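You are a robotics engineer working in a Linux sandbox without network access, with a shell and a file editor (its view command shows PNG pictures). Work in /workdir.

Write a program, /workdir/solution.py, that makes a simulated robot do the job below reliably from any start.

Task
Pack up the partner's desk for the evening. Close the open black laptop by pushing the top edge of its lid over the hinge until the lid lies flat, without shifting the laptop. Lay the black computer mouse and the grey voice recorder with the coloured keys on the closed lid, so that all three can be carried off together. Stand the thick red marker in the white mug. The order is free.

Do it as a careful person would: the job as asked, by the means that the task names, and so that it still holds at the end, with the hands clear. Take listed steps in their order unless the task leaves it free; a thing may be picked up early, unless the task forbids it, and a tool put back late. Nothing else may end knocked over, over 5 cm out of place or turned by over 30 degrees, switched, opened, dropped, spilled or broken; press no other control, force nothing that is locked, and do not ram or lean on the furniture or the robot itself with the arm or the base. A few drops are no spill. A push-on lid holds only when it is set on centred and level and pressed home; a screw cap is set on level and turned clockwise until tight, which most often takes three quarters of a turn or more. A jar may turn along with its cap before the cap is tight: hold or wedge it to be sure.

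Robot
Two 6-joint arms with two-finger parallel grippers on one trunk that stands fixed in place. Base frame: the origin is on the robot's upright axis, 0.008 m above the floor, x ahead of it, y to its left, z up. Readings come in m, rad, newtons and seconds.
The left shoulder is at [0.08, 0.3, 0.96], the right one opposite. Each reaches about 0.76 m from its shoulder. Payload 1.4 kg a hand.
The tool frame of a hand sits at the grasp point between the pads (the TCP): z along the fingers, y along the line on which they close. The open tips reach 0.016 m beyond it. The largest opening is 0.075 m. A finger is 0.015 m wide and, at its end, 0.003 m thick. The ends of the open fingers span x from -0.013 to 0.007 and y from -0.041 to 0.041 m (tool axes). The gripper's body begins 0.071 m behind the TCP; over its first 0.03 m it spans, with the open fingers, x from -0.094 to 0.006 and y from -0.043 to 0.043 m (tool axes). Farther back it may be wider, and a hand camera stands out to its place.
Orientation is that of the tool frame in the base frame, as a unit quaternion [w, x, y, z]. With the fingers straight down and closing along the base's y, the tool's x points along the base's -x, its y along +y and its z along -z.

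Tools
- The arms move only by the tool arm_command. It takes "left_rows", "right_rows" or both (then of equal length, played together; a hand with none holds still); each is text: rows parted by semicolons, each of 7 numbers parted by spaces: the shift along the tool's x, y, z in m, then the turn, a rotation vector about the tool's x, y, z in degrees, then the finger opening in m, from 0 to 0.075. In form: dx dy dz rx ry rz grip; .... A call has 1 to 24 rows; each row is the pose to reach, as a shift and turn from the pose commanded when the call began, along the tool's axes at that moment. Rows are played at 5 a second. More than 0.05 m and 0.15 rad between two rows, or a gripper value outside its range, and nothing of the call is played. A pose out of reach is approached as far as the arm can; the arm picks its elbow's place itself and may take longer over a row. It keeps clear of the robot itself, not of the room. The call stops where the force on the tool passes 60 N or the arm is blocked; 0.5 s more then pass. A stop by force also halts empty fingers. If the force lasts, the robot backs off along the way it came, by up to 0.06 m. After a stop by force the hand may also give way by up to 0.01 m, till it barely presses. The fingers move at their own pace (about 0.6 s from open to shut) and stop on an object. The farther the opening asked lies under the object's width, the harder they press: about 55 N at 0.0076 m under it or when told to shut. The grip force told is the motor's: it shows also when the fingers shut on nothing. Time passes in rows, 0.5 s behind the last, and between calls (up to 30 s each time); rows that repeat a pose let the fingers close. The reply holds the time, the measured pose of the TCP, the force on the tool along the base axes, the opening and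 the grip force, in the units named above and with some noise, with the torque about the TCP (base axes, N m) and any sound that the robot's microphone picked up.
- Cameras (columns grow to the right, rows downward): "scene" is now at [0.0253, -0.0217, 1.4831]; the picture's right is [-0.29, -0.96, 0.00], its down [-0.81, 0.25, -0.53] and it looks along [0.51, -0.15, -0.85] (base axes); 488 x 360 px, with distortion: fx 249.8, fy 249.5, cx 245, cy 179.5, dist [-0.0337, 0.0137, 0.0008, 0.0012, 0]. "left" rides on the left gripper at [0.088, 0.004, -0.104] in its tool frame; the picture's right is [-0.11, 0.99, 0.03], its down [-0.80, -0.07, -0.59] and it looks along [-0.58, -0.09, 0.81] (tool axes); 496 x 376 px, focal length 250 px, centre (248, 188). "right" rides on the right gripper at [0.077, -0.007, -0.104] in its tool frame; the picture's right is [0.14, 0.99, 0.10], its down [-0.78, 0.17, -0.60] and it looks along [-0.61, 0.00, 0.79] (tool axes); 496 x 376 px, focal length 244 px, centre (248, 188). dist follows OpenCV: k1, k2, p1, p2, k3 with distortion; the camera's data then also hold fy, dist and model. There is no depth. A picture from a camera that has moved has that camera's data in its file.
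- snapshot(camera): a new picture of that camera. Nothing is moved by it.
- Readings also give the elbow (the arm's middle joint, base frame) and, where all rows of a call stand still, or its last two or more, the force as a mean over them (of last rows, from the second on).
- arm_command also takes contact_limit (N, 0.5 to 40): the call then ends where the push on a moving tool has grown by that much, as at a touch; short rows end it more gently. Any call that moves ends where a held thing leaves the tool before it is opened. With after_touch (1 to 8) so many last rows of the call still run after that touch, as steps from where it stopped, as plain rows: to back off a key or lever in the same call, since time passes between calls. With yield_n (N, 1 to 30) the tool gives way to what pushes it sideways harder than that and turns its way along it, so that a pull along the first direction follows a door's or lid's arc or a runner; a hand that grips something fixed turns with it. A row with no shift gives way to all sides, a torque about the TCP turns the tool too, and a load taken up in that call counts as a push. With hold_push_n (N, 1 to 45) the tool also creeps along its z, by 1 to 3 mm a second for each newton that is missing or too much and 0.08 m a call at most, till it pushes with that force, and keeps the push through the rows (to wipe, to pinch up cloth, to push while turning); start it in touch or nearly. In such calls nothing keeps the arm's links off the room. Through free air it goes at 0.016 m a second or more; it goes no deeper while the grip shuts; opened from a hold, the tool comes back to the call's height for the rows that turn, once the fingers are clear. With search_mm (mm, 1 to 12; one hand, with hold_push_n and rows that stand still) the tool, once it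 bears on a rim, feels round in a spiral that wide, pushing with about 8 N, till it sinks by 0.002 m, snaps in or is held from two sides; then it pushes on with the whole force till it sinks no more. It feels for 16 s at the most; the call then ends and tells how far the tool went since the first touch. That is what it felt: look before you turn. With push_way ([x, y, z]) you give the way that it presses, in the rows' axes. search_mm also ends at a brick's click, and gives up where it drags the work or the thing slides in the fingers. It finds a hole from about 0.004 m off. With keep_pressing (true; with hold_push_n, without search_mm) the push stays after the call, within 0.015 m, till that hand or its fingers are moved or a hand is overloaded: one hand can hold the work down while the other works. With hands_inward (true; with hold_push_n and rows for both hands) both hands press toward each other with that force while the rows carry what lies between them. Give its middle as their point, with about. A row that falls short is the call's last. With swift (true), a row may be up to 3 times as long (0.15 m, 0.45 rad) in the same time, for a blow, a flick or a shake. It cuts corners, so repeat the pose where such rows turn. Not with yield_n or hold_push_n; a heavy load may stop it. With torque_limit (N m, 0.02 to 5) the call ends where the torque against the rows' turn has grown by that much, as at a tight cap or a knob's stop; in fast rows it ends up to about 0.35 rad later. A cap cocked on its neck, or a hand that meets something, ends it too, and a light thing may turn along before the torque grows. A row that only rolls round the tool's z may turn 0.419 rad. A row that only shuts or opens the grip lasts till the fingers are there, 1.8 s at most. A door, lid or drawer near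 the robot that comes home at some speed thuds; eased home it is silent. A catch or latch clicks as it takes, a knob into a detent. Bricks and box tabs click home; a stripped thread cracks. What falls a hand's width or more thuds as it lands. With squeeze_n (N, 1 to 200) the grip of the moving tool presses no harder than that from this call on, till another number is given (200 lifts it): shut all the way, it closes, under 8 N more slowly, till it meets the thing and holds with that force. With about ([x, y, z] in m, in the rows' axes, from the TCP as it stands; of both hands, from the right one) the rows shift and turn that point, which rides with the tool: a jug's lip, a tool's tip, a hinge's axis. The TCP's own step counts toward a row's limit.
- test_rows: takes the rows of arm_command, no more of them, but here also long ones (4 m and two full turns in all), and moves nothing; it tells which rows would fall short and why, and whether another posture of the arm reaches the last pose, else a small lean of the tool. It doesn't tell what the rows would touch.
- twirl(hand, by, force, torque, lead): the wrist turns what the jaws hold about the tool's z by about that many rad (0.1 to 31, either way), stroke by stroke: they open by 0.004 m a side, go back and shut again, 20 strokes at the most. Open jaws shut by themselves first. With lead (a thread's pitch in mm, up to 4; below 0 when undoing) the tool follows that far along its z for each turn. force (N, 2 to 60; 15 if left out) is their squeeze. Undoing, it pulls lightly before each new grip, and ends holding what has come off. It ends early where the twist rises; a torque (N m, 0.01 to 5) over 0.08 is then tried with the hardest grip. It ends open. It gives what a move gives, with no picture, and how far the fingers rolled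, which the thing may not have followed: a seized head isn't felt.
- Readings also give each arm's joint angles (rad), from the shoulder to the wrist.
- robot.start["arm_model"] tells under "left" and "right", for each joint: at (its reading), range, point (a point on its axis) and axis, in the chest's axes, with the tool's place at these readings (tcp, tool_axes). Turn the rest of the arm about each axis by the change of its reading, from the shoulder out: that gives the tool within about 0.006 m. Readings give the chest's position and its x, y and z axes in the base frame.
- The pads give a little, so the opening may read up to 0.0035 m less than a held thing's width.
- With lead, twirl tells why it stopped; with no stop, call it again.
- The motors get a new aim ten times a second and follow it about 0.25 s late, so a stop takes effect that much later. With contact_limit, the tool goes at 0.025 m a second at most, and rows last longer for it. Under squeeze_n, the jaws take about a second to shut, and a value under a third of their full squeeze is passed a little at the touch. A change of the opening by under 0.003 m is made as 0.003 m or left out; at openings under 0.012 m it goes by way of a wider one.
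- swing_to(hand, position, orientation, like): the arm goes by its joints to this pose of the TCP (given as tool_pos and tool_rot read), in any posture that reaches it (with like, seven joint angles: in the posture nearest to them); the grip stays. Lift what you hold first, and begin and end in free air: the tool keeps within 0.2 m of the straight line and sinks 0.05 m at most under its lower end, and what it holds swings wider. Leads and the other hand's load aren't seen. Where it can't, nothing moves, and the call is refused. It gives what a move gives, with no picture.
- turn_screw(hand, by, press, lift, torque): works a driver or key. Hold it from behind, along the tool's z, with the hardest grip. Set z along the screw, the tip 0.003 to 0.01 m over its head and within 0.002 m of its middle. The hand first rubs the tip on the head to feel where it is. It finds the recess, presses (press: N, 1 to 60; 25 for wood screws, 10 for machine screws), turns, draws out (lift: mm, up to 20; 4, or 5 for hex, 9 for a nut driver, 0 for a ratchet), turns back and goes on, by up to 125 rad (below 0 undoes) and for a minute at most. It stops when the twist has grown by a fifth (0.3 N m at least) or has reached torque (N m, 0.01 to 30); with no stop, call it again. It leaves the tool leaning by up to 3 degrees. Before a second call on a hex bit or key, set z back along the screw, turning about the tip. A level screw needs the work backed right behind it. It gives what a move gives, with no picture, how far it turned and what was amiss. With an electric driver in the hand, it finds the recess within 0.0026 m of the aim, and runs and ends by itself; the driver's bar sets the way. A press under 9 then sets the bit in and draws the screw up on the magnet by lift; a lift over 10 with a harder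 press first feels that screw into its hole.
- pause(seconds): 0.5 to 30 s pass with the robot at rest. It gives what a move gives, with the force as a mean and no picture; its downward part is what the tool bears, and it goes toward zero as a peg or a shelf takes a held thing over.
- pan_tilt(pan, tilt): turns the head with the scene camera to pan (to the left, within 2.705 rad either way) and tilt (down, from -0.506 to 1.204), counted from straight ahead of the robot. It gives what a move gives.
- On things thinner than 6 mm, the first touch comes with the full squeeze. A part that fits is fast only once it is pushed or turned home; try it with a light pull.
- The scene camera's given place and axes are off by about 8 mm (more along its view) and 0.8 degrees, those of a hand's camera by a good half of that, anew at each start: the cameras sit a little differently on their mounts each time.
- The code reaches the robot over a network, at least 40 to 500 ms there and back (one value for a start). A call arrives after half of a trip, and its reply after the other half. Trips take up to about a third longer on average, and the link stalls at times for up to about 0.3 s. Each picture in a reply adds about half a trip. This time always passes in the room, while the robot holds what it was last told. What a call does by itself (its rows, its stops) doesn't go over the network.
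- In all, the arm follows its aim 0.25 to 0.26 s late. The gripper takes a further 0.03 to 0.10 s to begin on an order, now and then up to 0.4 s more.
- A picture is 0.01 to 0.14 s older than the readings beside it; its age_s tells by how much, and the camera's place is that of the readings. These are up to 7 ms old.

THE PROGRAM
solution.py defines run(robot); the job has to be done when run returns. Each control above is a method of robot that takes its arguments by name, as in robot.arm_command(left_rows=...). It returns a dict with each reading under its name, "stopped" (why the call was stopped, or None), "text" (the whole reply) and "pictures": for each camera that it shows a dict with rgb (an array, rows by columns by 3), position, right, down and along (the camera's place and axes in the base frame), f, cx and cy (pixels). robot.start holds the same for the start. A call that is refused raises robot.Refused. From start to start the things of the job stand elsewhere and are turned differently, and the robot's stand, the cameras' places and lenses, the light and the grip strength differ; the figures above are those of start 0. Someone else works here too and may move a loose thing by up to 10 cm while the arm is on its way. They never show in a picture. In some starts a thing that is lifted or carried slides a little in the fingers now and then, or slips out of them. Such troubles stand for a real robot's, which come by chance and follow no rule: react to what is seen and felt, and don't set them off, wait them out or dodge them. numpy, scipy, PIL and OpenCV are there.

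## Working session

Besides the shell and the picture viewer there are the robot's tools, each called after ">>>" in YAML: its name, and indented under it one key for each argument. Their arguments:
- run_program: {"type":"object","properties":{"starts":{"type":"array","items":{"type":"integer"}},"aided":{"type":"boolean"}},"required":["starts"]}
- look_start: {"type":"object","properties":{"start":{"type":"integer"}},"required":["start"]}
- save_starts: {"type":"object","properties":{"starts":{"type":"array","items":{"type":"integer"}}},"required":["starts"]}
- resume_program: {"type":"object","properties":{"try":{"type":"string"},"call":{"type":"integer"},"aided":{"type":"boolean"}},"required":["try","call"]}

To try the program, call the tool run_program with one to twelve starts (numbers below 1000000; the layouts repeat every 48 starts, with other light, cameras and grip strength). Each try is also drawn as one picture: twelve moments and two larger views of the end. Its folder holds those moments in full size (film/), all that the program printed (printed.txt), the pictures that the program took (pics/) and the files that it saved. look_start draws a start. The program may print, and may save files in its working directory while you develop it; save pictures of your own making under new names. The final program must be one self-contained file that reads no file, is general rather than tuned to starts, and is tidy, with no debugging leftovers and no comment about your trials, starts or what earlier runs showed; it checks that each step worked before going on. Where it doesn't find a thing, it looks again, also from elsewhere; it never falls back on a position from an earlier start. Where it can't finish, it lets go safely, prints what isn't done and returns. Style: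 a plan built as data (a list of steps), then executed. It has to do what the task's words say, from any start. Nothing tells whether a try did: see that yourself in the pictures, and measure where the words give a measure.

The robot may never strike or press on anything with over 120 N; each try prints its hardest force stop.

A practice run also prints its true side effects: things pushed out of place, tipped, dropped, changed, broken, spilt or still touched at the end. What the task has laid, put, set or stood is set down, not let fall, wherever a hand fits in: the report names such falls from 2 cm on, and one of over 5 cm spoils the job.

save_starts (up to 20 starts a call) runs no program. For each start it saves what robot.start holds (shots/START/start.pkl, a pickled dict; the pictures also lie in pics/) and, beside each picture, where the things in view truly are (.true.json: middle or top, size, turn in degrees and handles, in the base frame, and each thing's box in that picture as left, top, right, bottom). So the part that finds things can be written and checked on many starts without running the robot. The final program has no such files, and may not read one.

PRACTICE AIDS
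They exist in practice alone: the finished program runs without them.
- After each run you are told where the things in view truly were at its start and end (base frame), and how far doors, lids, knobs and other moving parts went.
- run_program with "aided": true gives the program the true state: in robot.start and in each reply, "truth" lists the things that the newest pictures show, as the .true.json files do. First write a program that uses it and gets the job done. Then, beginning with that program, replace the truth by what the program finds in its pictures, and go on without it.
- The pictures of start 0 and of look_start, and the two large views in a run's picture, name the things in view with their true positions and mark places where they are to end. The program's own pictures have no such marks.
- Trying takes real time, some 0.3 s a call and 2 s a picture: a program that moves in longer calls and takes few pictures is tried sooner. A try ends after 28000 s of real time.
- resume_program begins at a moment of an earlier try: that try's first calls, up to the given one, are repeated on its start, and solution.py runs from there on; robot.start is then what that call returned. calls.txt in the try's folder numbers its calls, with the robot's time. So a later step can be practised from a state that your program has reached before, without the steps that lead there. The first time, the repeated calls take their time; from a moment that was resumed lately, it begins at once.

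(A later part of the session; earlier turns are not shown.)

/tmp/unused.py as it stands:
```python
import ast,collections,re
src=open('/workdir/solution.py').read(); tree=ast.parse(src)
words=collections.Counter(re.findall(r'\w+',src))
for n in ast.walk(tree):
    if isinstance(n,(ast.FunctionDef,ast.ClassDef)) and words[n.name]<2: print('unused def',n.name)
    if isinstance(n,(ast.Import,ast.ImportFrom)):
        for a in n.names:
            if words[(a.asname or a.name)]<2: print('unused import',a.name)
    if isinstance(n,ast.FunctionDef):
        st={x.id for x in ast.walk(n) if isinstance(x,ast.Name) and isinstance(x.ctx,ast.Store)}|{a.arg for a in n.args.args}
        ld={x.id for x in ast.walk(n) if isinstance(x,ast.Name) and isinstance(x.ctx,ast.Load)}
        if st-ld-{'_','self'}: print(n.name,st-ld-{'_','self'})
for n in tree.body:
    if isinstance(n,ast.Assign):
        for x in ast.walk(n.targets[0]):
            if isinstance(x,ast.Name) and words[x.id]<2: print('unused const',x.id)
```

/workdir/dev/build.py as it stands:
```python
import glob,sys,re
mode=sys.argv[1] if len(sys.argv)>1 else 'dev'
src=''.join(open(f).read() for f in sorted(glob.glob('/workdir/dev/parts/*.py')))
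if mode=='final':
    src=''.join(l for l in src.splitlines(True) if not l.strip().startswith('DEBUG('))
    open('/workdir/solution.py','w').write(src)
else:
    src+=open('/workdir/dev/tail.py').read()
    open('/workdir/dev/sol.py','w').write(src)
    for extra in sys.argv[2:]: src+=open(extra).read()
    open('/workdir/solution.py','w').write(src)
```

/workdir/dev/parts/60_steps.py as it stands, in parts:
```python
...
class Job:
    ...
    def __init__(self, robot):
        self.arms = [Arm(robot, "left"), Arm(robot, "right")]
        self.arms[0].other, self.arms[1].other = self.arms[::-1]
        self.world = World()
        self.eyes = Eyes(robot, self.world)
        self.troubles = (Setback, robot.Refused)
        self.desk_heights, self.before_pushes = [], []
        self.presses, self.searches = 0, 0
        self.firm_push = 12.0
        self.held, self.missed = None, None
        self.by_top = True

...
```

```bash
cd /workdir && sed -n 1,330p dev/parts/50_planning.py
```

```text
# ---------------------------------------------------------------- planning

OPENINGS = {"mouse": OPEN, "recorder": OPEN, "marker": 0.05}
TIP_GAP = 0.003
RELAY_COST = 2.5
OVER_MUG = (SIZES["mug"][2] + 0.025) * UP
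# Where the laptop's base may be held, forward and sideways from its middle: on the palm rest, or else by its sides.
HOLD_SPOTS = [((0.055, 0.075), (-0.135, -0.08, 0.08, 0.135)), ((0.0, 0.015, 0.03, 0.045), (-0.16, 0.16))]


@dataclass
class Grasp:
    """The tool's pose in the axes of a thing, which are counted from one of its ends; and where the thing is to go.

    The thing is lifted unless the grasp drags it, and is between the fingers unless they press on its top.
    """

    arm: Arm
    end: int
    pos: np.ndarray
    rot: np.ndarray
    foot: np.ndarray = None
    yaw: float = None
    drags: bool = False
    on_top: bool = False

    def tool(self, foot, axes):
        return foot + axes @ self.pos, axes @ self.rot

    def on(self, thing):
        return self.tool(thing.foot, frame(thing.yaw + self.end * np.pi))

    def load(self, thing):
        """Points of the held thing in the tool's axes."""
        return (thing.underside() - self.pos) @ self.rot


def hover_height(thing):
    return thing.size[2] + 0.02


def holds(thing, tilts, leans, shifts):
    """Ways to take a thing across its width: tool positions and axes in the thing's frame, and their costs."""
    tilt, lean, shift = grid(np.radians(tilts), np.radians(leans), shifts).T
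    rot = Rotation.from_euler("YX", np.column_stack([-tilt, lean])).as_matrix() @ FINGERS_DOWN
    tips = carry(finger_points(thing.size[1], FINGER[:2]), np.zeros((len(rot), 3)), rot)
    pos = rot[..., 2] * (TIP_GAP - tips[..., 2].min(axis=1) - thing.size[2] / 2)[:, None] / rot[:, 2:, 2]
    pos += np.outer(shift, [1.0, 0.0, 0.0]) + thing.size * UP / 2
    spare = OPENINGS[thing.name] - thing.size[1] - 2 * np.abs(lean) * thing.size[2]
    return pos, rot, (tilt / 0.9) ** 2 + (lean / 0.14) ** 2 + np.where((spare < 0) & (lean != 0), np.inf, 0.0)


def pose_cost(arm, pos, rot, opening, solids, floor, lift):
    """The cost of tool poses that are come down to from lift above; infinite where that cannot be done."""
    angles, cost = arm.strain(pos, rot)
    cost = np.maximum(cost, arm.strain(pos + lift * UP, rot)[1])
    able = np.isfinite(cost)
    points, radii = arm.spheres(angles[able], opening)
    above = (points[..., 2] - radii)[:, len(finger_points(opening, FINGER[:2])):].min(axis=1) - floor
    cost[able] += 4 * shortfall(clearance(points, radii, solids), 0.002, 0.025) + 2 * shortfall(above, 0.006, 0.02)
    return cost


def hold_costs(arm, thing, ways, feet, yaws, solids):
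    """The cost of each way to hold the thing (last axis) where it lies at each of the feet and yaws."""
    pos, rot, _ = ways
    axes = frame(yaws)
    return pose_cost(arm, carry(pos, feet, axes), axes[:, None] @ rot, OPENINGS[thing.name], solids,
                     feet[:, 2].max(initial=0.0), hover_height(thing))


def pick_costs(world, arm, thing, ways):
    """The cost of each way to take the thing, from either end; it is higher for ways like those that have failed."""
    yaws = thing.yaw + np.array([0.0, np.pi])
    costs = hold_costs(arm, thing, ways, np.array([thing.foot] * 2), yaws, world.obstacles(thing)) + ways[2]
    for direction in world.vain_directions(thing):
        costs += 3 * ramp(direction @ frame(yaws) @ ways[1][..., 2].T, np.cos(30 * DEG), np.cos(10 * DEG))
    return costs


def is_handy(world, arms, thing):
    """Whether the thing is so easy to take where it lies that drawing it elsewhere would gain nothing."""
    ways = holds(thing, [-15, 0, 15], [0], [0.0])
    return min(pick_costs(world, arm, thing, ways).min() for arm in arms) < 1


def berths(world, thing, spots, turns, on_lid):
    """Feet and yaws at which the thing would lie free, with their costs; the second half is the first, reversed."""
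    index, yaws = grid(range(len(spots)), world.laptop.yaw + np.arange(turns) * np.pi / turns).T
    feet = spots[index.astype(int)]
    outline = carry(thing.underside(), feet, frame(yaws))
    solids = world.solids(thing.name, *(["laptop"] if on_lid else []))
    cost = 2 * shortfall(clearance(outline + 0.01 * UP, 0.0, solids), 0.015, 0.045)
    if on_lid:
        cost += 4 * shortfall(world.laptop.margin(outline).min(axis=1), 0.012, 0.05)
    free = np.isfinite(cost)
    return np.tile(feet[free], (2, 1)), np.concatenate([yaws[free], yaws[free] + np.pi]), np.tile(cost[free], 2)


def lid_spots(world):
    local = grid(np.linspace(-0.075, 0.075, 7), np.linspace(-0.125, 0.125, 11), [Laptop.SHUT_HEIGHT])
    return carry(local, world.laptop.foot, frame(world.laptop.yaw))


def lid_costs(world, arms, thing, ways):
    """Berths on the lid, and the cost of laying the thing there: by arm, berth and way to hold it."""
    feet, yaws, cost = berths(world, thing, lid_spots(world), 12, True)
    solids = world.solids(thing.name, "laptop")
    return feet, yaws, np.array([hold_costs(arm, thing, ways, feet, yaws, solids) + cost[:, None] for arm in arms])


def crowding(world, arms, thing, feet, yaws, follower):
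    """For each berth of the thing, the cost of the best berth that it leaves to the thing that follows."""
    ways = holds(follower, [0, 20, 40], [0], [0.0])
    other_feet, other_yaws, costs = lid_costs(world, arms, follower, ways)
    costs = (costs + ways[2]).min(axis=(0, 2)).reshape(2, -1).min(axis=0)
    span = replace(follower, size=follower.size + [0.0, 0.02, 0.0]).underside()
    outlines = carry(span, other_feet, frame(other_yaws))[:len(costs)] + 0.01 * UP
    gaps = [clearance(outlines, 0.0, replace(thing, foot=foot, yaw=yaw).solids()) for foot, yaw in zip(feet, yaws)]
    return np.minimum((costs + 2 * shortfall(np.array(gaps), 0.02, 0.045)).min(axis=1), 10.0)


def plan_transfer(world, arms, thing):
    """The grasp for the next move of a thing toward the lid, where it leaves room for the one to follow; or None.

    Where no single grasp serves at both ends, the thing is first laid down on a bare patch of the desk.
    """
    follower = next((other for name, other in world.things.items()
                     if name in {"mouse", "recorder"} - {thing.name} and not world.is_raised(other)), None)
    ways = holds(thing, np.arange(-30, 50, 7.5), [-12, -6, 0, 6, 12], [0.0])
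    picks = np.array([pick_costs(world, arm, thing, ways) for arm in arms])
    useful = picks.min(axis=(0, 1)) < picks.min() + 2 * RELAY_COST
    if not useful.any():
        return None
    ways, picks = tuple(part[useful] for part in ways), picks[..., useful]
    feet, yaws, costs = lid_costs(world, arms, thing, ways)
    if follower and len(feet):
        costs += crowding(world, arms, thing, feet, yaws, follower)[:, None]
    if (costs + picks.min(axis=1)[:, None]).min(initial=np.inf) > picks.min() + RELAY_COST:
        later = holds(thing, [0, 20, 40], [0], [0.0])
        lid_feet, lid_yaws, ends = lid_costs(world, arms, thing, later)
        if follower and len(lid_feet):
            ends += crowding(world, arms, thing, lid_feet, lid_yaws, follower)[:, None]
        ends = ends.min(axis=1, initial=np.inf) + later[2]
        stops, stop_yaws, stop_cost = berths(world, thing, world.bare, 6, False)
        solids = world.solids(thing.name)
        onward = np.array([hold_costs(arm, thing, later, stops, stop_yaws, solids) for arm in arms]) + ends[:, None]
        stop_cost += np.tile(onward.min(axis=(0, 2)).reshape(2, -1).min(axis=0), 2)
        stop_cost += RELAY_COST + np.linalg.norm(stops - thing.foot, axis=1)
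        best = np.argsort(stop_cost)[:200]
        stops, stop_yaws, stop_cost = stops[best], stop_yaws[best], stop_cost[best]
        relays = np.array([hold_costs(arm, thing, ways, stops, stop_yaws, solids) for arm in arms])
        feet, yaws = np.concatenate([feet, stops]), np.concatenate([yaws, stop_yaws])
        costs = np.concatenate([costs, relays + stop_cost[:, None]], axis=1)
    costs = costs + picks.min(axis=1)[:, None]
    if not np.isfinite(costs).any():
        return None
    hand, berth, way = np.unravel_index(costs.argmin(), costs.shape)
    end = picks[hand, :, way].argmin()
    DEBUG('transfer cost', costs.min(), 'pick', picks[hand, end, way], 'best pick', picks.min())
    return Grasp(arms[hand], end, ways[0][way], ways[1][way], feet[berth], yaws[berth])


def top_touches(arm, thing, shift):
    """Tool poses with the shut fingertips on a thing, just past its crest or clear of its keys; and their costs."""
    axes = frame(thing.yaw)
    share = [0.22, 0.0, 1.0] if thing.name == "recorder" else UP - [0.14, 0.08, 0.0] * unit(shift @ axes)
    spot = thing.foot + axes @ (thing.size * share)
    pitch, side, roll = grid(np.radians(np.arange(10, 91, 2.5)), [-0.4, 0.0, 0.4], np.linspace(-1.6, 1.6, 9)).T
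    rot = aimed(arm, spot, pitch, side, roll)
    return spot - rot @ TIP, rot, 6 * ~tips_grip(UP, rot, 1) - pitch + side ** 2 + 0.05 * roll ** 2


def end_nips(thing):
    """Tool poses in which a flat hand has one end of a thing between its fingers, askew if need be; and their costs."""
    yaw, twist, tilt, short = grid(thing.yaw + np.array([0.0, np.pi]), np.radians(np.arange(-40, 41, 5)),
                                   np.radians(np.arange(30, 61, 2.5)), [0.0, 0.01, 0.02]).T
    rot = Rotation.from_euler("ZY", np.column_stack([yaw + twist, -tilt])).as_matrix() @ FINGERS_DOWN
    spots = thing.foot + thing.size * UP / 2 - short[:, None] * heading(yaw)
    return spots - rot @ TIP, rot, (twist / 0.3) ** 2 + (short / 0.02) ** 2


def plan_drag(world, arms, thing, on_top):
    """How a hand draws a thing along to where it is better grasped, by its top or else by its end; or None."""
    far, way = grid([0.03, 0.05, 0.07, 0.1, 0.13, 0.16], np.radians(np.arange(0, 360, 15))).T
    shifts, solids, axes = far[:, None] * heading(way), world.obstacles(thing), frame(thing.yaw)
    feet = thing.foot + shifts
    gaps = clearance(thing.outline() + np.linspace(0, shifts, 9)[..., None, :], 0.0, solids)
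    ways = holds(thing, [-15, 0, 15, 30, 42], [-6, 0, 6], [0.0])
    later = np.min([hold_costs(arm, thing, ways, feet, np.full(len(feet), thing.yaw + end), solids) + ways[2]
                    for arm in arms for end in (0.0, np.pi)], axis=(0, 2))
    reach = np.min([np.linalg.norm(feet - arm.kin.base, axis=1) for arm in arms], axis=0)
    costs = np.minimum(later, 8.0) + 8 * far + 16 * np.maximum(reach - 0.55, 0)
    costs += 4 * shortfall(gaps[1:].min(axis=0), min(gaps[0, 0], 0.004) - 0.001, 0.025)
    if not world.is_raised(thing):
        costs += 20 * (np.linalg.norm(feet[:, None] - world.bare, axis=-1).min(axis=1, initial=1.0) > 0.03)
    for shift in shifts[np.argsort(costs)[:min(np.isfinite(costs).sum(), 20)]]:
        options = []
        for arm in arms:
            pos, rot, cost = top_touches(arm, thing, shift) if on_top else end_nips(thing)
            opening = 0.0 if on_top else OPEN
            cost += np.max([pose_cost(arm, pos + share * shift, rot, opening, solids, thing.foot[2], 0.03)
                            for share in (0.0, 0.5, 1.0)], axis=0)
            options.append((cost.min(), arm, pos[cost.argmin()], rot[cost.argmin()]))
        cost, arm, pos, rot = min(options, key=lambda option: option[0])
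        if np.isfinite(cost):
            DEBUG('drag cost', cost, costs.min(), 'pitch', round(np.arcsin(-rot[2, 2]) / DEG), 'shift', np.round(shift[:2] * 1000), 'twist', round(np.arcsin((axes.T @ rot)[0, 1]) / DEG), on_top)
            return Grasp(arm, 0, (pos - thing.foot) @ axes, axes.T @ rot, thing.foot + shift, drags=True, on_top=on_top)
    return None


def vantage(world, grasp, thing, lift):
    """The way up from a grasp, slanting back along the fingers if there is room, so that the camera sees the thing."""
    pos, rot = grasp.on(thing)
    back = -rot[:, 2] * (1 - UP) / max(-rot[2, 2], 0.6)
    spots = pos + lift * (UP + np.outer([1.0, 0.5, 0.0], back))
    costs = pose_cost(grasp.arm, spots, np.array([rot] * 3), OPEN, world.obstacles(thing), thing.foot[2], 0.0)
    return spots[np.argmin(np.minimum(costs + [0.0, 1.0, 3.0], [30.0, 29.0, 28.0]))] - pos


def in_sight(points, radii, head, spots):
    """How far spheres stay from hiding the spots from the head, measured on the spots' level."""
    stretch = (spots[..., None, 2] - head[2]) / (points[..., 2] - head[2])
    aside = np.linalg.norm(head + (points - head) * stretch[..., None] - spots[..., None, :], axis=-1)
    return (aside - radii * stretch).min(axis=-1)


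def plan_touch(world, arm, head):
    """A pose with the shut fingertips on bare desk near the laptop, in plain view of the head's camera; or None."""
    spots = world.bare[clearance(world.bare[:, None], 0.0, world.solids()) > 0.07]
    index, pitch, roll = grid(range(len(spots)), np.radians([66, 78, 90]), [-1.6, -0.8, 0.0, 0.8, 1.6]).reshape(-1, 3).T
    spots = spots[index.astype(int)]
    rot = aimed(arm, spots, pitch, 0.0, roll)
    costs = pose_cost(arm, spots - rot @ TIP, rot, 0.0, [], world.desk, 0.06)
    spots, rot, costs = (part[costs < 1] for part in (spots, rot, costs))
    points, radii = arm.spheres(arm.kin.solve(spots - rot @ TIP, rot)[0], 0.0)
    costs += 3 * shortfall(clearance(points, radii, world.solids()), 0.05, 0.09)
    fingers = len(finger_points(0.0))
    costs += 4 * shortfall(in_sight(points[:, fingers:], radii[fingers:], head, spots), 0.025, 0.075)
    costs += 3 * np.linalg.norm(spots - world.laptop.foot, axis=1)
    if not np.isfinite(costs).any():
        return None
    best = costs.argmin()
    DEBUG('touch cost', arm.side, costs[best], spots[best][:2], 'pitch', round(np.arcsin(-rot[best][2, 2]) / DEG))
    return spots[best] - rot[best] @ TIP, rot[best]


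def plan_lookout(world, arm, target):
    """A raised posture from which the hand's camera sees the target beyond its fingertips."""
    yaw = np.arctan2(*(target - arm.kin.base)[1::-1])
    postures = grid(yaw + np.linspace(-0.6, 0.6, 7), np.linspace(-1.9, -0.7, 7), np.linspace(0.7, 2.1, 8),
                    [1.0, 1.35], [-0.4, 0.0, 0.4], [-1.4, 0.0, 1.4])
    pos, rot = arm.kin.pose(postures)
    rays = ((target - pos)[:, None] @ rot)[:, 0] - arm.lens
    points, radii = arm.spheres(postures, 0.0)
    gaps = np.minimum(clearance(points, radii, world.solids()), pos[:, 2] - world.desk - 0.1)
    costs = arm.strain(pos, rot)[1] + shortfall(gaps, 0.05, 0.1) + np.abs(np.linalg.norm(rays, axis=1) - 0.42)
    return postures[np.argmin(costs + np.linalg.norm(unit(rays) - unit([-0.5, 0.0, 1.0]), axis=1))]


def standing_poses(mug, marker):
    """Frames of a marker that stands in the mug with its front end up, and their costs."""
    yaw, lean = grid(np.radians(np.arange(0, 360, 10)), np.radians([0, 8, 16])).T
    axes = frame(yaw) @ Rotation.from_euler("Y", lean[:, None] - np.pi / 2).as_matrix()
    middle = mug.foot + UP * (0.008 + 0.045 * np.cos(lean))[:, None] + axes[..., 0] * (marker.size[0] / 2 - 0.045)
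    return middle - axes[..., 2] * marker.size[2] / 2, axes, ((lean - 0.14) / 0.25) ** 2


def standing_costs(world, arm, marker, pos, rot):
    """The cost of each standing pose (first axis) with each way to hold the marker."""
    feet, axes, cost = standing_poses(world.things["mug"], marker)
    return cost[:, None] + pose_cost(arm, carry(pos, feet, axes), axes[:, None] @ rot, 0.035,
                                     world.solids("marker"), world.desk, world.things["mug"].size[2] + 0.02)


def plan_marker_grasp(world, arms, marker):
    """A grasp near one end of the lying marker with which it can then be stood in the mug, or None."""
    pos, rot, cost = holds(marker, np.arange(-30, 50, 7.5), [-12, -6, 0, 6, 12], [-0.042, 0.042])
    ends = frame(np.pi * (pos[:, 0] < 0))
    ways = (ends @ pos[..., None])[..., 0], ends @ rot, cost
    picks = np.array([pick_costs(world, arm, marker, ways) for arm in arms])
    costs = picks + np.array([standing_costs(world, arm, marker, *ways[:2]).min(axis=0) for arm in arms])[:, None]
    if not np.isfinite(costs).any():
        return None
    hand, end, way = np.unravel_index(costs.argmin(), costs.shape)
    DEBUG('marker cost', costs.min(), 'pick', picks[hand, end, way])
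    return Grasp(arms[hand], end, ways[0][way], ways[1][way])


def standoff(world, arm, pos, rot, head, radius):
    """The least shift of a hand from a pose over the mug that lets the head see that far round the mug's middle."""
    far, way, rise = grid(np.linspace(0.0, 0.25, 11), np.radians(np.arange(0, 360, 30)), [0.0, 0.03]).T
    shifts = far[:, None] * heading(way) + np.outer(rise, UP)
    points, radii = arm.spheres(arm.within_reach(pos + shifts, rot), 0.02)
    sight = in_sight(points, radii, head, world.things["mug"].foot + SIZES["mug"][2] * UP)
    costs = far + rise + 5 * np.maximum(radius - sight, 0) + (clearance(points, radii, world.solids("marker")) < 0.01)
    return shifts[costs.argmin()]


def route(world, arm, goal, load=np.empty((0, 3)), ignore=()):
    """Postures that take the hand and the points of its load to the goal, rising or drawing in as little as may be."""
    solids = world.solids(*ignore) + arm.other.solids()
    postures = np.array([arm.aim, goal])
    ends, rots = arm.kin.pose(postures)
    reaches = np.linalg.norm((ends - arm.kin.base)[:, :2], axis=1)
    best, best_excess = None, -0.02
    rises = [0.0, 0.015, 0.03, 0.05, 0.08, 0.11, 0.15, 0.19, 0.24, 0.3, 0.36]
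    for rise, tuck in sorted(grid(rises, [0.0, 0.1, 0.2]), key=sum):
        detours = (np.outer(np.maximum(ends[:, 2].min() + rise - ends[:, 2], 0), UP)
                   - np.maximum(reaches - max(reaches.max() - tuck, 0.3), 0)[:, None] * heading(postures[:, 0]))
        up, down = (arm.within_reach(np.linspace(pos, pos + detour, 2 + int(np.linalg.norm(detour) / 0.03)), rot)
                    for pos, rot, detour in zip(ends, rots, detours))
        pos, rot = arm.kin.pose(np.linspace(up[-1], down[-1], 3 + int(np.abs(up[-1] - down[-1]).max() / 0.07)))
        pos[:, 2] = np.linspace(pos[0, 2], pos[-1, 2], len(pos))
        path = np.vstack([up[:-1], arm.within_reach(pos, rot), down[-2::-1]])
        pos, rot = arm.kin.pose(path)
        points, radii = arm.spheres(path, arm.width)
        points = np.concatenate([points, carry(load, pos, rot)], axis=1) - DROOP * UP
        radii = np.r_[radii, np.full(len(load), -0.008)]
        gap = np.minimum(clearance(points, radii, solids), (points[..., 2] - radii).min(axis=1) - world.desk)
        way = np.r_[0.0, np.cumsum(np.linalg.norm(np.diff(pos, axis=0), axis=1))]
        wanted = np.minimum(0.035, np.minimum(gap[0] + 0.15 * way, gap[-1] + 0.15 * (way[-1] - way)) - 0.008)
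        excess = (gap - wanted).min()
        if excess >= 0:
            return path
        if excess > best_excess + 0.002 and gap.min() >= min(0.005, gap[0], gap[-1]) - 0.002:
            best, best_excess = path, excess
    if best is None:
```

```bash
cd /workdir && sed -n 331,580p dev/parts/50_planning.py
```

```text
        raise Setback(f"no clear way for the {arm.side} arm")
    return best


def way_out(world, arm):
    """The level shift of the hand after which it can rise most freely."""
    pos, rot = arm.kin.pose(arm.aim)
    far, way = grid([0.0, 0.03, 0.06, 0.1, 0.15], np.radians(np.arange(0, 360, 15))).T
    shifts = far[:, None] * heading(way)
    level = pos + np.linspace(shifts / 4, shifts, 4)
    path = np.concatenate([level, np.linspace(level[-1], level[-1] + 0.18 * UP, 7)])
    gaps = np.minimum(clearance(*arm.spheres(arm.within_reach(path, rot), arm.width), world.solids()), 0.04)
    able = (far == 0) | (arm.kin.solve(level[-1], rot)[1] > 0)
    return shifts[np.where(able, gaps.min(axis=0) + gaps[4:].min(axis=0) - 0.1 * far, -1.0).argmax()]


def aimed(arm, target, pitch, side, roll):
    """Tool axes for the given wrist angles, with the arm turned so that the fingertips meet the target."""
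    angles = np.stack(np.broadcast_arrays(0.0, 0.0, 0.0, pitch, side, roll), axis=-1)
    rot = arm.kin.pose(angles)[1]
    offset = target - arm.kin.base
    aside = (rot @ (TIP - arm.kin.wrist_in_tool))[..., 1] / np.hypot(offset[..., 0], offset[..., 1])
    return frame(np.arctan2(offset[..., 1], offset[..., 0]) - np.arcsin(np.clip(aside, -1, 1))) @ rot


def tips_grip(free, rot, caution):
    """Whether shut fingertips grip a surface: end on or on their side they do, on their smooth bevel they skid."""
    x, y, z = np.moveaxis(np.abs(free[..., None, :] @ rot)[..., 0, :], -1, 0)
    return (z > 0.83 + 0.04 * caution) | ((y > 0.78 + 0.04 * caution) & (x < 0.3))


def cramp(arm, postures, forces):
    """A cost for pushes whose aim, which lies beyond the touch, comes so near the trunk that it is cut short."""
    aims = postures + (arm.kin.levers(postures)[0] @ forces[..., None])[..., 0] / STIFFNESS
    return 4 * shortfall(clearance(*arm.spheres(aims, 0.0), [TRUNK]), -0.1, 0.03)


def lid_contact(laptop, angle, edge, rot, caution, opening):
    """Where the shut fingers, or the one of the open fingers that is behind the lid, bear at a point of its top edge.

    Fingers that reach over the edge bear on it with their side, the others with their tips just inside it.
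    Gives the tool's position, the direction in which it comes free, and the angle between the fingers and the lid.
    """
    radial, along, back = laptop.lid_axes(angle).T
    edge = edge + back * laptop.LID / 2
    free = unit(np.cross(along, rot[..., 2]))
    onward = np.cross(free, along)
    slant = np.arctan2(dot(free, radial), dot(free, back))
    overlap = np.interp(slant, [0.0, 0.6], [0.034 - 0.007 * caution, 0.048 + 0.003 * caution])[:, None]
    sections = interp1d(FINGER[:, 0], FINGER, axis=0)(np.linspace(FINGER[0, 0], FINGER[4, 0], 12))
    shape, mirror = finger_points(opening, sections), np.ones((len(rot), 1, 3))
    if opening:
        overlap = np.minimum(overlap, opening / np.tan(np.clip(slant, 0.1, 1.1))[:, None] + 0.006 * caution)
        shape[:, 1] = np.maximum(shape[:, 1], opening / 2)
        mirror[:, 0, 1] = np.sign(dot(rot[..., 1], free))
    points = carry(shape, -rot @ TIP, rot * mirror)
    depths = np.where(dot(points, onward[:, None]) > -overlap, dot(points, free[:, None]), 1.0)
    bearing = depths.min(axis=1)[:, None] * free - overlap * onward
    lowest_tip = dot(points[:, :4], back).min(axis=1)
    over = lowest_tip > dot(bearing, back)
    taper = (depths[:, :4].min(axis=1) - depths.min(axis=1)) / overlap[:, 0]
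    slant = over * np.maximum(slant + taper, 0)
    with_side = edge - bearing - 0.012 * np.sin(slant)[:, None] ** 2 * free
    with_tip = edge - overlap * radial - lowest_tip[:, None] * back
    return np.where(over[:, None], with_side, with_tip) - rot @ TIP, np.where(over[:, None], free, back), slant


@dataclass
class BaseHold:
    """An arm's posture with its fingertips on the laptop's base, and the lid's angle at which it must leave."""

    cost: float
    arm: Arm
    posture: np.ndarray
    until: float
    force: float
    lever: float
    grip: float


@dataclass
class LidPush:
    """An arm's postures above the lid's top edge, behind it and along its arc, with the push's lean to the hinge."""

    cost: float
    arm: Arm
    above: np.ndarray
    behind: np.ndarray
    arc: np.ndarray
    path: np.ndarray
    leans: np.ndarray
    hold: BaseHold
    opening: float


def hinge_capacity(laptop, angle, leans, most, held=0.0, lever=0.0, grip=0.0):
    """The stiffest hinge (N at the edge) that pushes of at most so much turn before the laptop slides or tips."""
    weight, friction = 11.0, 0.33
    ahead, down = np.sin(angle - leans), np.cos(angle - leans)
    height, behind = laptop.HINGE[2] + laptop.LENGTH * np.sin(angle), laptop.LENGTH * (1 - np.cos(angle))
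    sliding = (np.abs(ahead) - friction * down) / (friction * (weight + held) + grip * held)
    tipping = (ahead * height - down * behind) / (weight * 0.15 + held * lever)
    worst = (np.maximum(sliding, 0) ** 4 + np.maximum(tipping, 0) ** 4 + most ** -4.0) ** 0.25
    return np.maximum(np.cos(leans), 0) / worst


def plan_base_hold(world, arm, forwards, place, caution):
    """How an arm holds the laptop down between its keys and its front, leaning away from the lid; or None."""
    laptop = world.laptop
    forward, pitch, side, roll = grid(forwards, np.radians(np.arange(15, 91, 3)), np.linspace(-0.8, 0.8, 9),
                                      np.linspace(-1.6, 1.6, 9)).T
    spots = carry(np.outer(forward, [1, 0, 0]) + [0.0, place, laptop.BASE], laptop.foot, frame(laptop.yaw))
    rot = aimed(arm, spots, pitch, side, roll)
    costs = pose_cost(arm, spots - rot @ TIP, rot, 0.0, world.solids("laptop"), world.desk + laptop.BASE, 0.03)
    costs += 0.1 * side ** 2 + 0.03 * roll ** 2 + 15 * forward + 5 * abs(place)
    spots, rot, forward, costs = (part[np.isfinite(costs)] for part in (spots, rot, forward, costs))
    if not len(costs):
        return None
    pos = spots - rot @ TIP
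    postures = arm.within_reach(np.array([pos, pos + 0.015 * UP]), rot)
    grip = np.where(tips_grip(UP, rot, caution), 0.55, 0.0)
    ways = -UP - np.outer(grip, heading(laptop.yaw))
    force = 0.92 * arm.most_force(postures[0], ways[:, None])[:, 0]
    costs += cramp(arm, postures[0], 20 * ways)
    points, radii = arm.spheres(postures, 0.0)
    costs += (15 / force) ** 2
    overhead = Solid(laptop.foot + frame(laptop.yaw) @ [0.03, place, 0.35], np.eye(3), 0.15 * UP)
    costs += shortfall(clearance(points[0], radii, [overhead]), -0.05, 0.16) * 3
    until, free = np.full(len(pos), np.inf), np.ones(len(pos), bool)
    for angle in np.arange(laptop.angle - 12 * DEG, 36 * DEG, -4 * DEG):
        free &= clearance(points, radii, replace(laptop, angle=angle).solids()[1:]).min(axis=0) > 0.022
        until[free] = angle
    capacity = np.minimum(hinge_capacity(laptop, laptop.angle, 50 * DEG, 40.0, force, laptop.DEPTH / 2 - forward, grip),
                          hinge_capacity(laptop, np.minimum(until, 2.0), 24 * DEG, 40.0))
    costs += 2 * until + 3 * (24 / (capacity + 6)) ** 3 - grip
    best = costs.argmin()
    if np.isfinite(costs[best]):
        return BaseHold(costs[best], arm, postures[0, best], until[best], force[best],
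                        laptop.DEPTH / 2 - forward[best], grip[best])
    return None


def cheapest_path(states, costs):
    """Of the states at each stage, those that make the cheapest smooth path, and its cost."""
    total, trail = costs[0], []
    for before, after, cost in zip(states, states[1:], costs[1:]):
        steps = total[:, None] + 4 * ((before[:, None] - after) ** 2).sum(axis=-1)
        trail.append(steps.argmin(axis=0))
        total = steps.min(axis=0) + cost
    picks = [total.argmin()]
    for choices in trail[::-1]:
        picks.insert(0, choices[picks[0]])
    return picks, total.min() / len(costs)


def looseness(angle, hold):
    """From 0 to 1, how much it is left to the pushing hand to keep the laptop in place by bearing on the lid's edge."""
    return ramp(angle, 48 * DEG, 70 * DEG) * (hold is None)


def plan_lid_push(world, arm, place, hold, caution, opening=0.0):
    """The best way to push the lid shut at a place along its top edge, or None.

    Open fingers straddle the edge and so reach farther round it; they only bring the lid well over its hinge.
    """
    laptop, stages = world.laptop, []
    wrists = grid(np.radians(np.arange(99, 2, -3.0)), np.linspace(-0.8, 0.8, 9), np.linspace(-1.6, 1.6, 9))
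    fingers = len(finger_points(0.0, FINGER[:4]))
    end = max(hold.until if hold else 0.0, laptop.angle - 32 * DEG if opening else 0.0)
    berth = 0.015 if opening else 0.035
    arc = np.linspace(laptop.angle, end, 2 + int((laptop.angle - end) / (7 * DEG)))
    for angle in arc:
        radial, along, back = laptop.lid_axes(angle).T
        edge = laptop.hinge + laptop.LENGTH * radial + place * along
        rot = aimed(arm, edge, *wrists.T)
        pos, free, slant = lid_contact(laptop, angle, edge, rot, caution, opening)
        postures, cost = arm.strain(pos, rot)
        if not stages:
            cost = np.maximum(cost, arm.strain(pos + berth * free, rot)[1])
        if opening:
            tips = carry(grid([0.0], [-opening / 2, opening / 2], TIP[2:]), pos, rot)
            cost += shortfall(dot(edge - tips, back).max(axis=1), -0.018 - 0.006 * caution, 0.02)
            cost += 3 * shortfall(np.abs(dot(rot[..., 1], free)), 0.9, 1.0)
        cost += 10 * shortfall(np.linalg.norm(np.cross(along, rot[..., 2]), axis=-1), 0.6, 0.9)
        able = np.isfinite(cost)
        if not able.any():
            return None
        postures, rot, free, slant = postures[able], rot[able], free[able], slant[able]
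        cost = 0.2 * cost[able] + wrists[able] ** 2 @ [0.0, 0.05, 0.02]
        points, radii = arm.spheres(postures, opening)
        gap = np.minimum(clearance(points, radii, world.solids("laptop")),
                         clearance(points[:, fingers:], radii[fingers:], replace(laptop, angle=angle).solids()) + 0.02)
        held = (hold.force, hold.lever, hold.grip) if hold else ()
        if hold:
            others, other_radii = hold.arm.spheres(hold.posture, 0.0)
            apart = np.linalg.norm(points[:, radii > 0.01, None] - others[other_radii > 0.01], axis=-1)
            gap = np.minimum(gap, apart.min(axis=(1, 2)) - 0.14 - 0.008 * caution)
        loose = looseness(angle, hold)
        grip = np.where(slant > 0, 36 - 8 * max(caution, 1.5 * loose), 24 * tips_grip(free, rot, caution)) * DEG
        leans = slant[:, None] + np.outer(grip, np.linspace(-1, 1, 7))
        ways = -np.cos(leans)[..., None] * back - np.sin(leans)[..., None] * radial
        capacity = hinge_capacity(laptop, angle, leans, arm.most_force(postures, ways), *held)
        cost += 3 * shortfall(gap, -0.02, 0.04) + (24 / (capacity.max(axis=1) + 6)) ** 3
        cost += 6 * loose * (1 - dot(rot[..., 1], along) ** 2) + 0.8 * len(arc) * ramp(slant, 50 * DEG, 90 * DEG) ** 2
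        chosen = np.arange(len(leans)), capacity.argmax(axis=1)
        cost += cramp(arm, postures, 20 * ways[chosen]) + 0.15 * (grip < 10 * DEG)
        leans = np.maximum(leans[chosen], 0.0)
        best = np.argsort(cost)[:400]
        stages.append([part[best] for part in (wrists[able], cost, postures, free, leans)])
    states, costs, *parts = zip(*stages)
    picks, cost = cheapest_path(states, costs)
    if not np.isfinite(cost):
        return None
    path, frees, leans = (np.array([stage[pick] for stage, pick in zip(part, picks)]) for part in parts)
    pos, rot = arm.kin.pose(path[0])
    behind = pos + berth * frees[0]
    top = laptop.hinge[2] + laptop.LENGTH * np.sin(laptop.angle)
    outward = unit(laptop.lid_axes(laptop.angle)[:, 0] - rot[:, 2]) if opening else UP
    lowest = carry(finger_points(opening, FINGER[:1]), behind, rot)[:, 2].min()
    above = behind + outward * max(top + 0.036 - lowest, 0.01) / outward[2]
    fine = np.linspace(laptop.angle, end, 8 * len(arc) - 7)
    path = interp1d(arc, path, axis=0)(fine)
    leans = np.minimum(interp1d(arc, leans)(fine), interp1d(arc, ndimage.minimum_filter1d(leans, 3) + 10 * DEG)(fine))
    leans = np.minimum(leans, (58 + 9 * looseness(fine, hold)) * DEG)
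    return LidPush(cost, arm, *arm.within_reach(np.array([above, behind]), rot), fine, path, leans, hold, opening)


def plan_shutting(world, arms, caution):
    """The push that shuts the lid; where the other hand gets there, it holds the base in line with the push.

    The greater the caution, the less the push relies on friction.
    """
    laptop, pushes = world.laptop, []
    for forwards, places in HOLD_SPOTS:
        for (arm, other), place in itertools.product((arms, arms[::-1]), places):
            hold = plan_base_hold(world, other, forwards, place, caution)
            leans_away = laptop.angle > 88 * DEG and dot(heading(laptop.yaw), unit(arm.kin.base - laptop.foot)) > 0.5
            pushes += [plan_lid_push(world, arm, np.clip(place, -0.135, 0.135), hold, caution, opening)
                       for opening in ([0.0, OPEN] if leans_away else [0.0]) if hold]
        if any(pushes):
            break
    else:
        pushes = [plan_lid_push(world, arm, place, None, caution) for arm in arms for place in (-0.13, 0.0, 0.13)]
    if not any(pushes):
        raise Setback("the lid's top edge is out of reach")
    return min(filter(None, pushes), key=lambda push: push.cost + (0.1 * push.hold.cost if push.hold else 0.0))
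```

```bash
cd /workdir/dev && python3 - <<'E'
p='parts/60_steps.py'
s=open(p).read()
old="        self.troubles = (Setback, robot.Refused)\n"
assert old in s
s=s.replace(old,"        self.troubles = (Setback, robot.Refused, ValueError)\n")
open(p,'w').write(s)
E
python3 build.py final && cd .. && awk 'length>120' solution.py; python3 /tmp/unused.py; grep -i -n -e debug -e truth -e "open(" -e pickle solution.py; python3 -c "import solution"; wc -l solution.py; cp solution.py dev/final_051.py; md5sum solution.py
```

```text
unused def run
1893 solution.py
c0265a27a93a40c5b3ad13f7c7ea799e  solution.py
```

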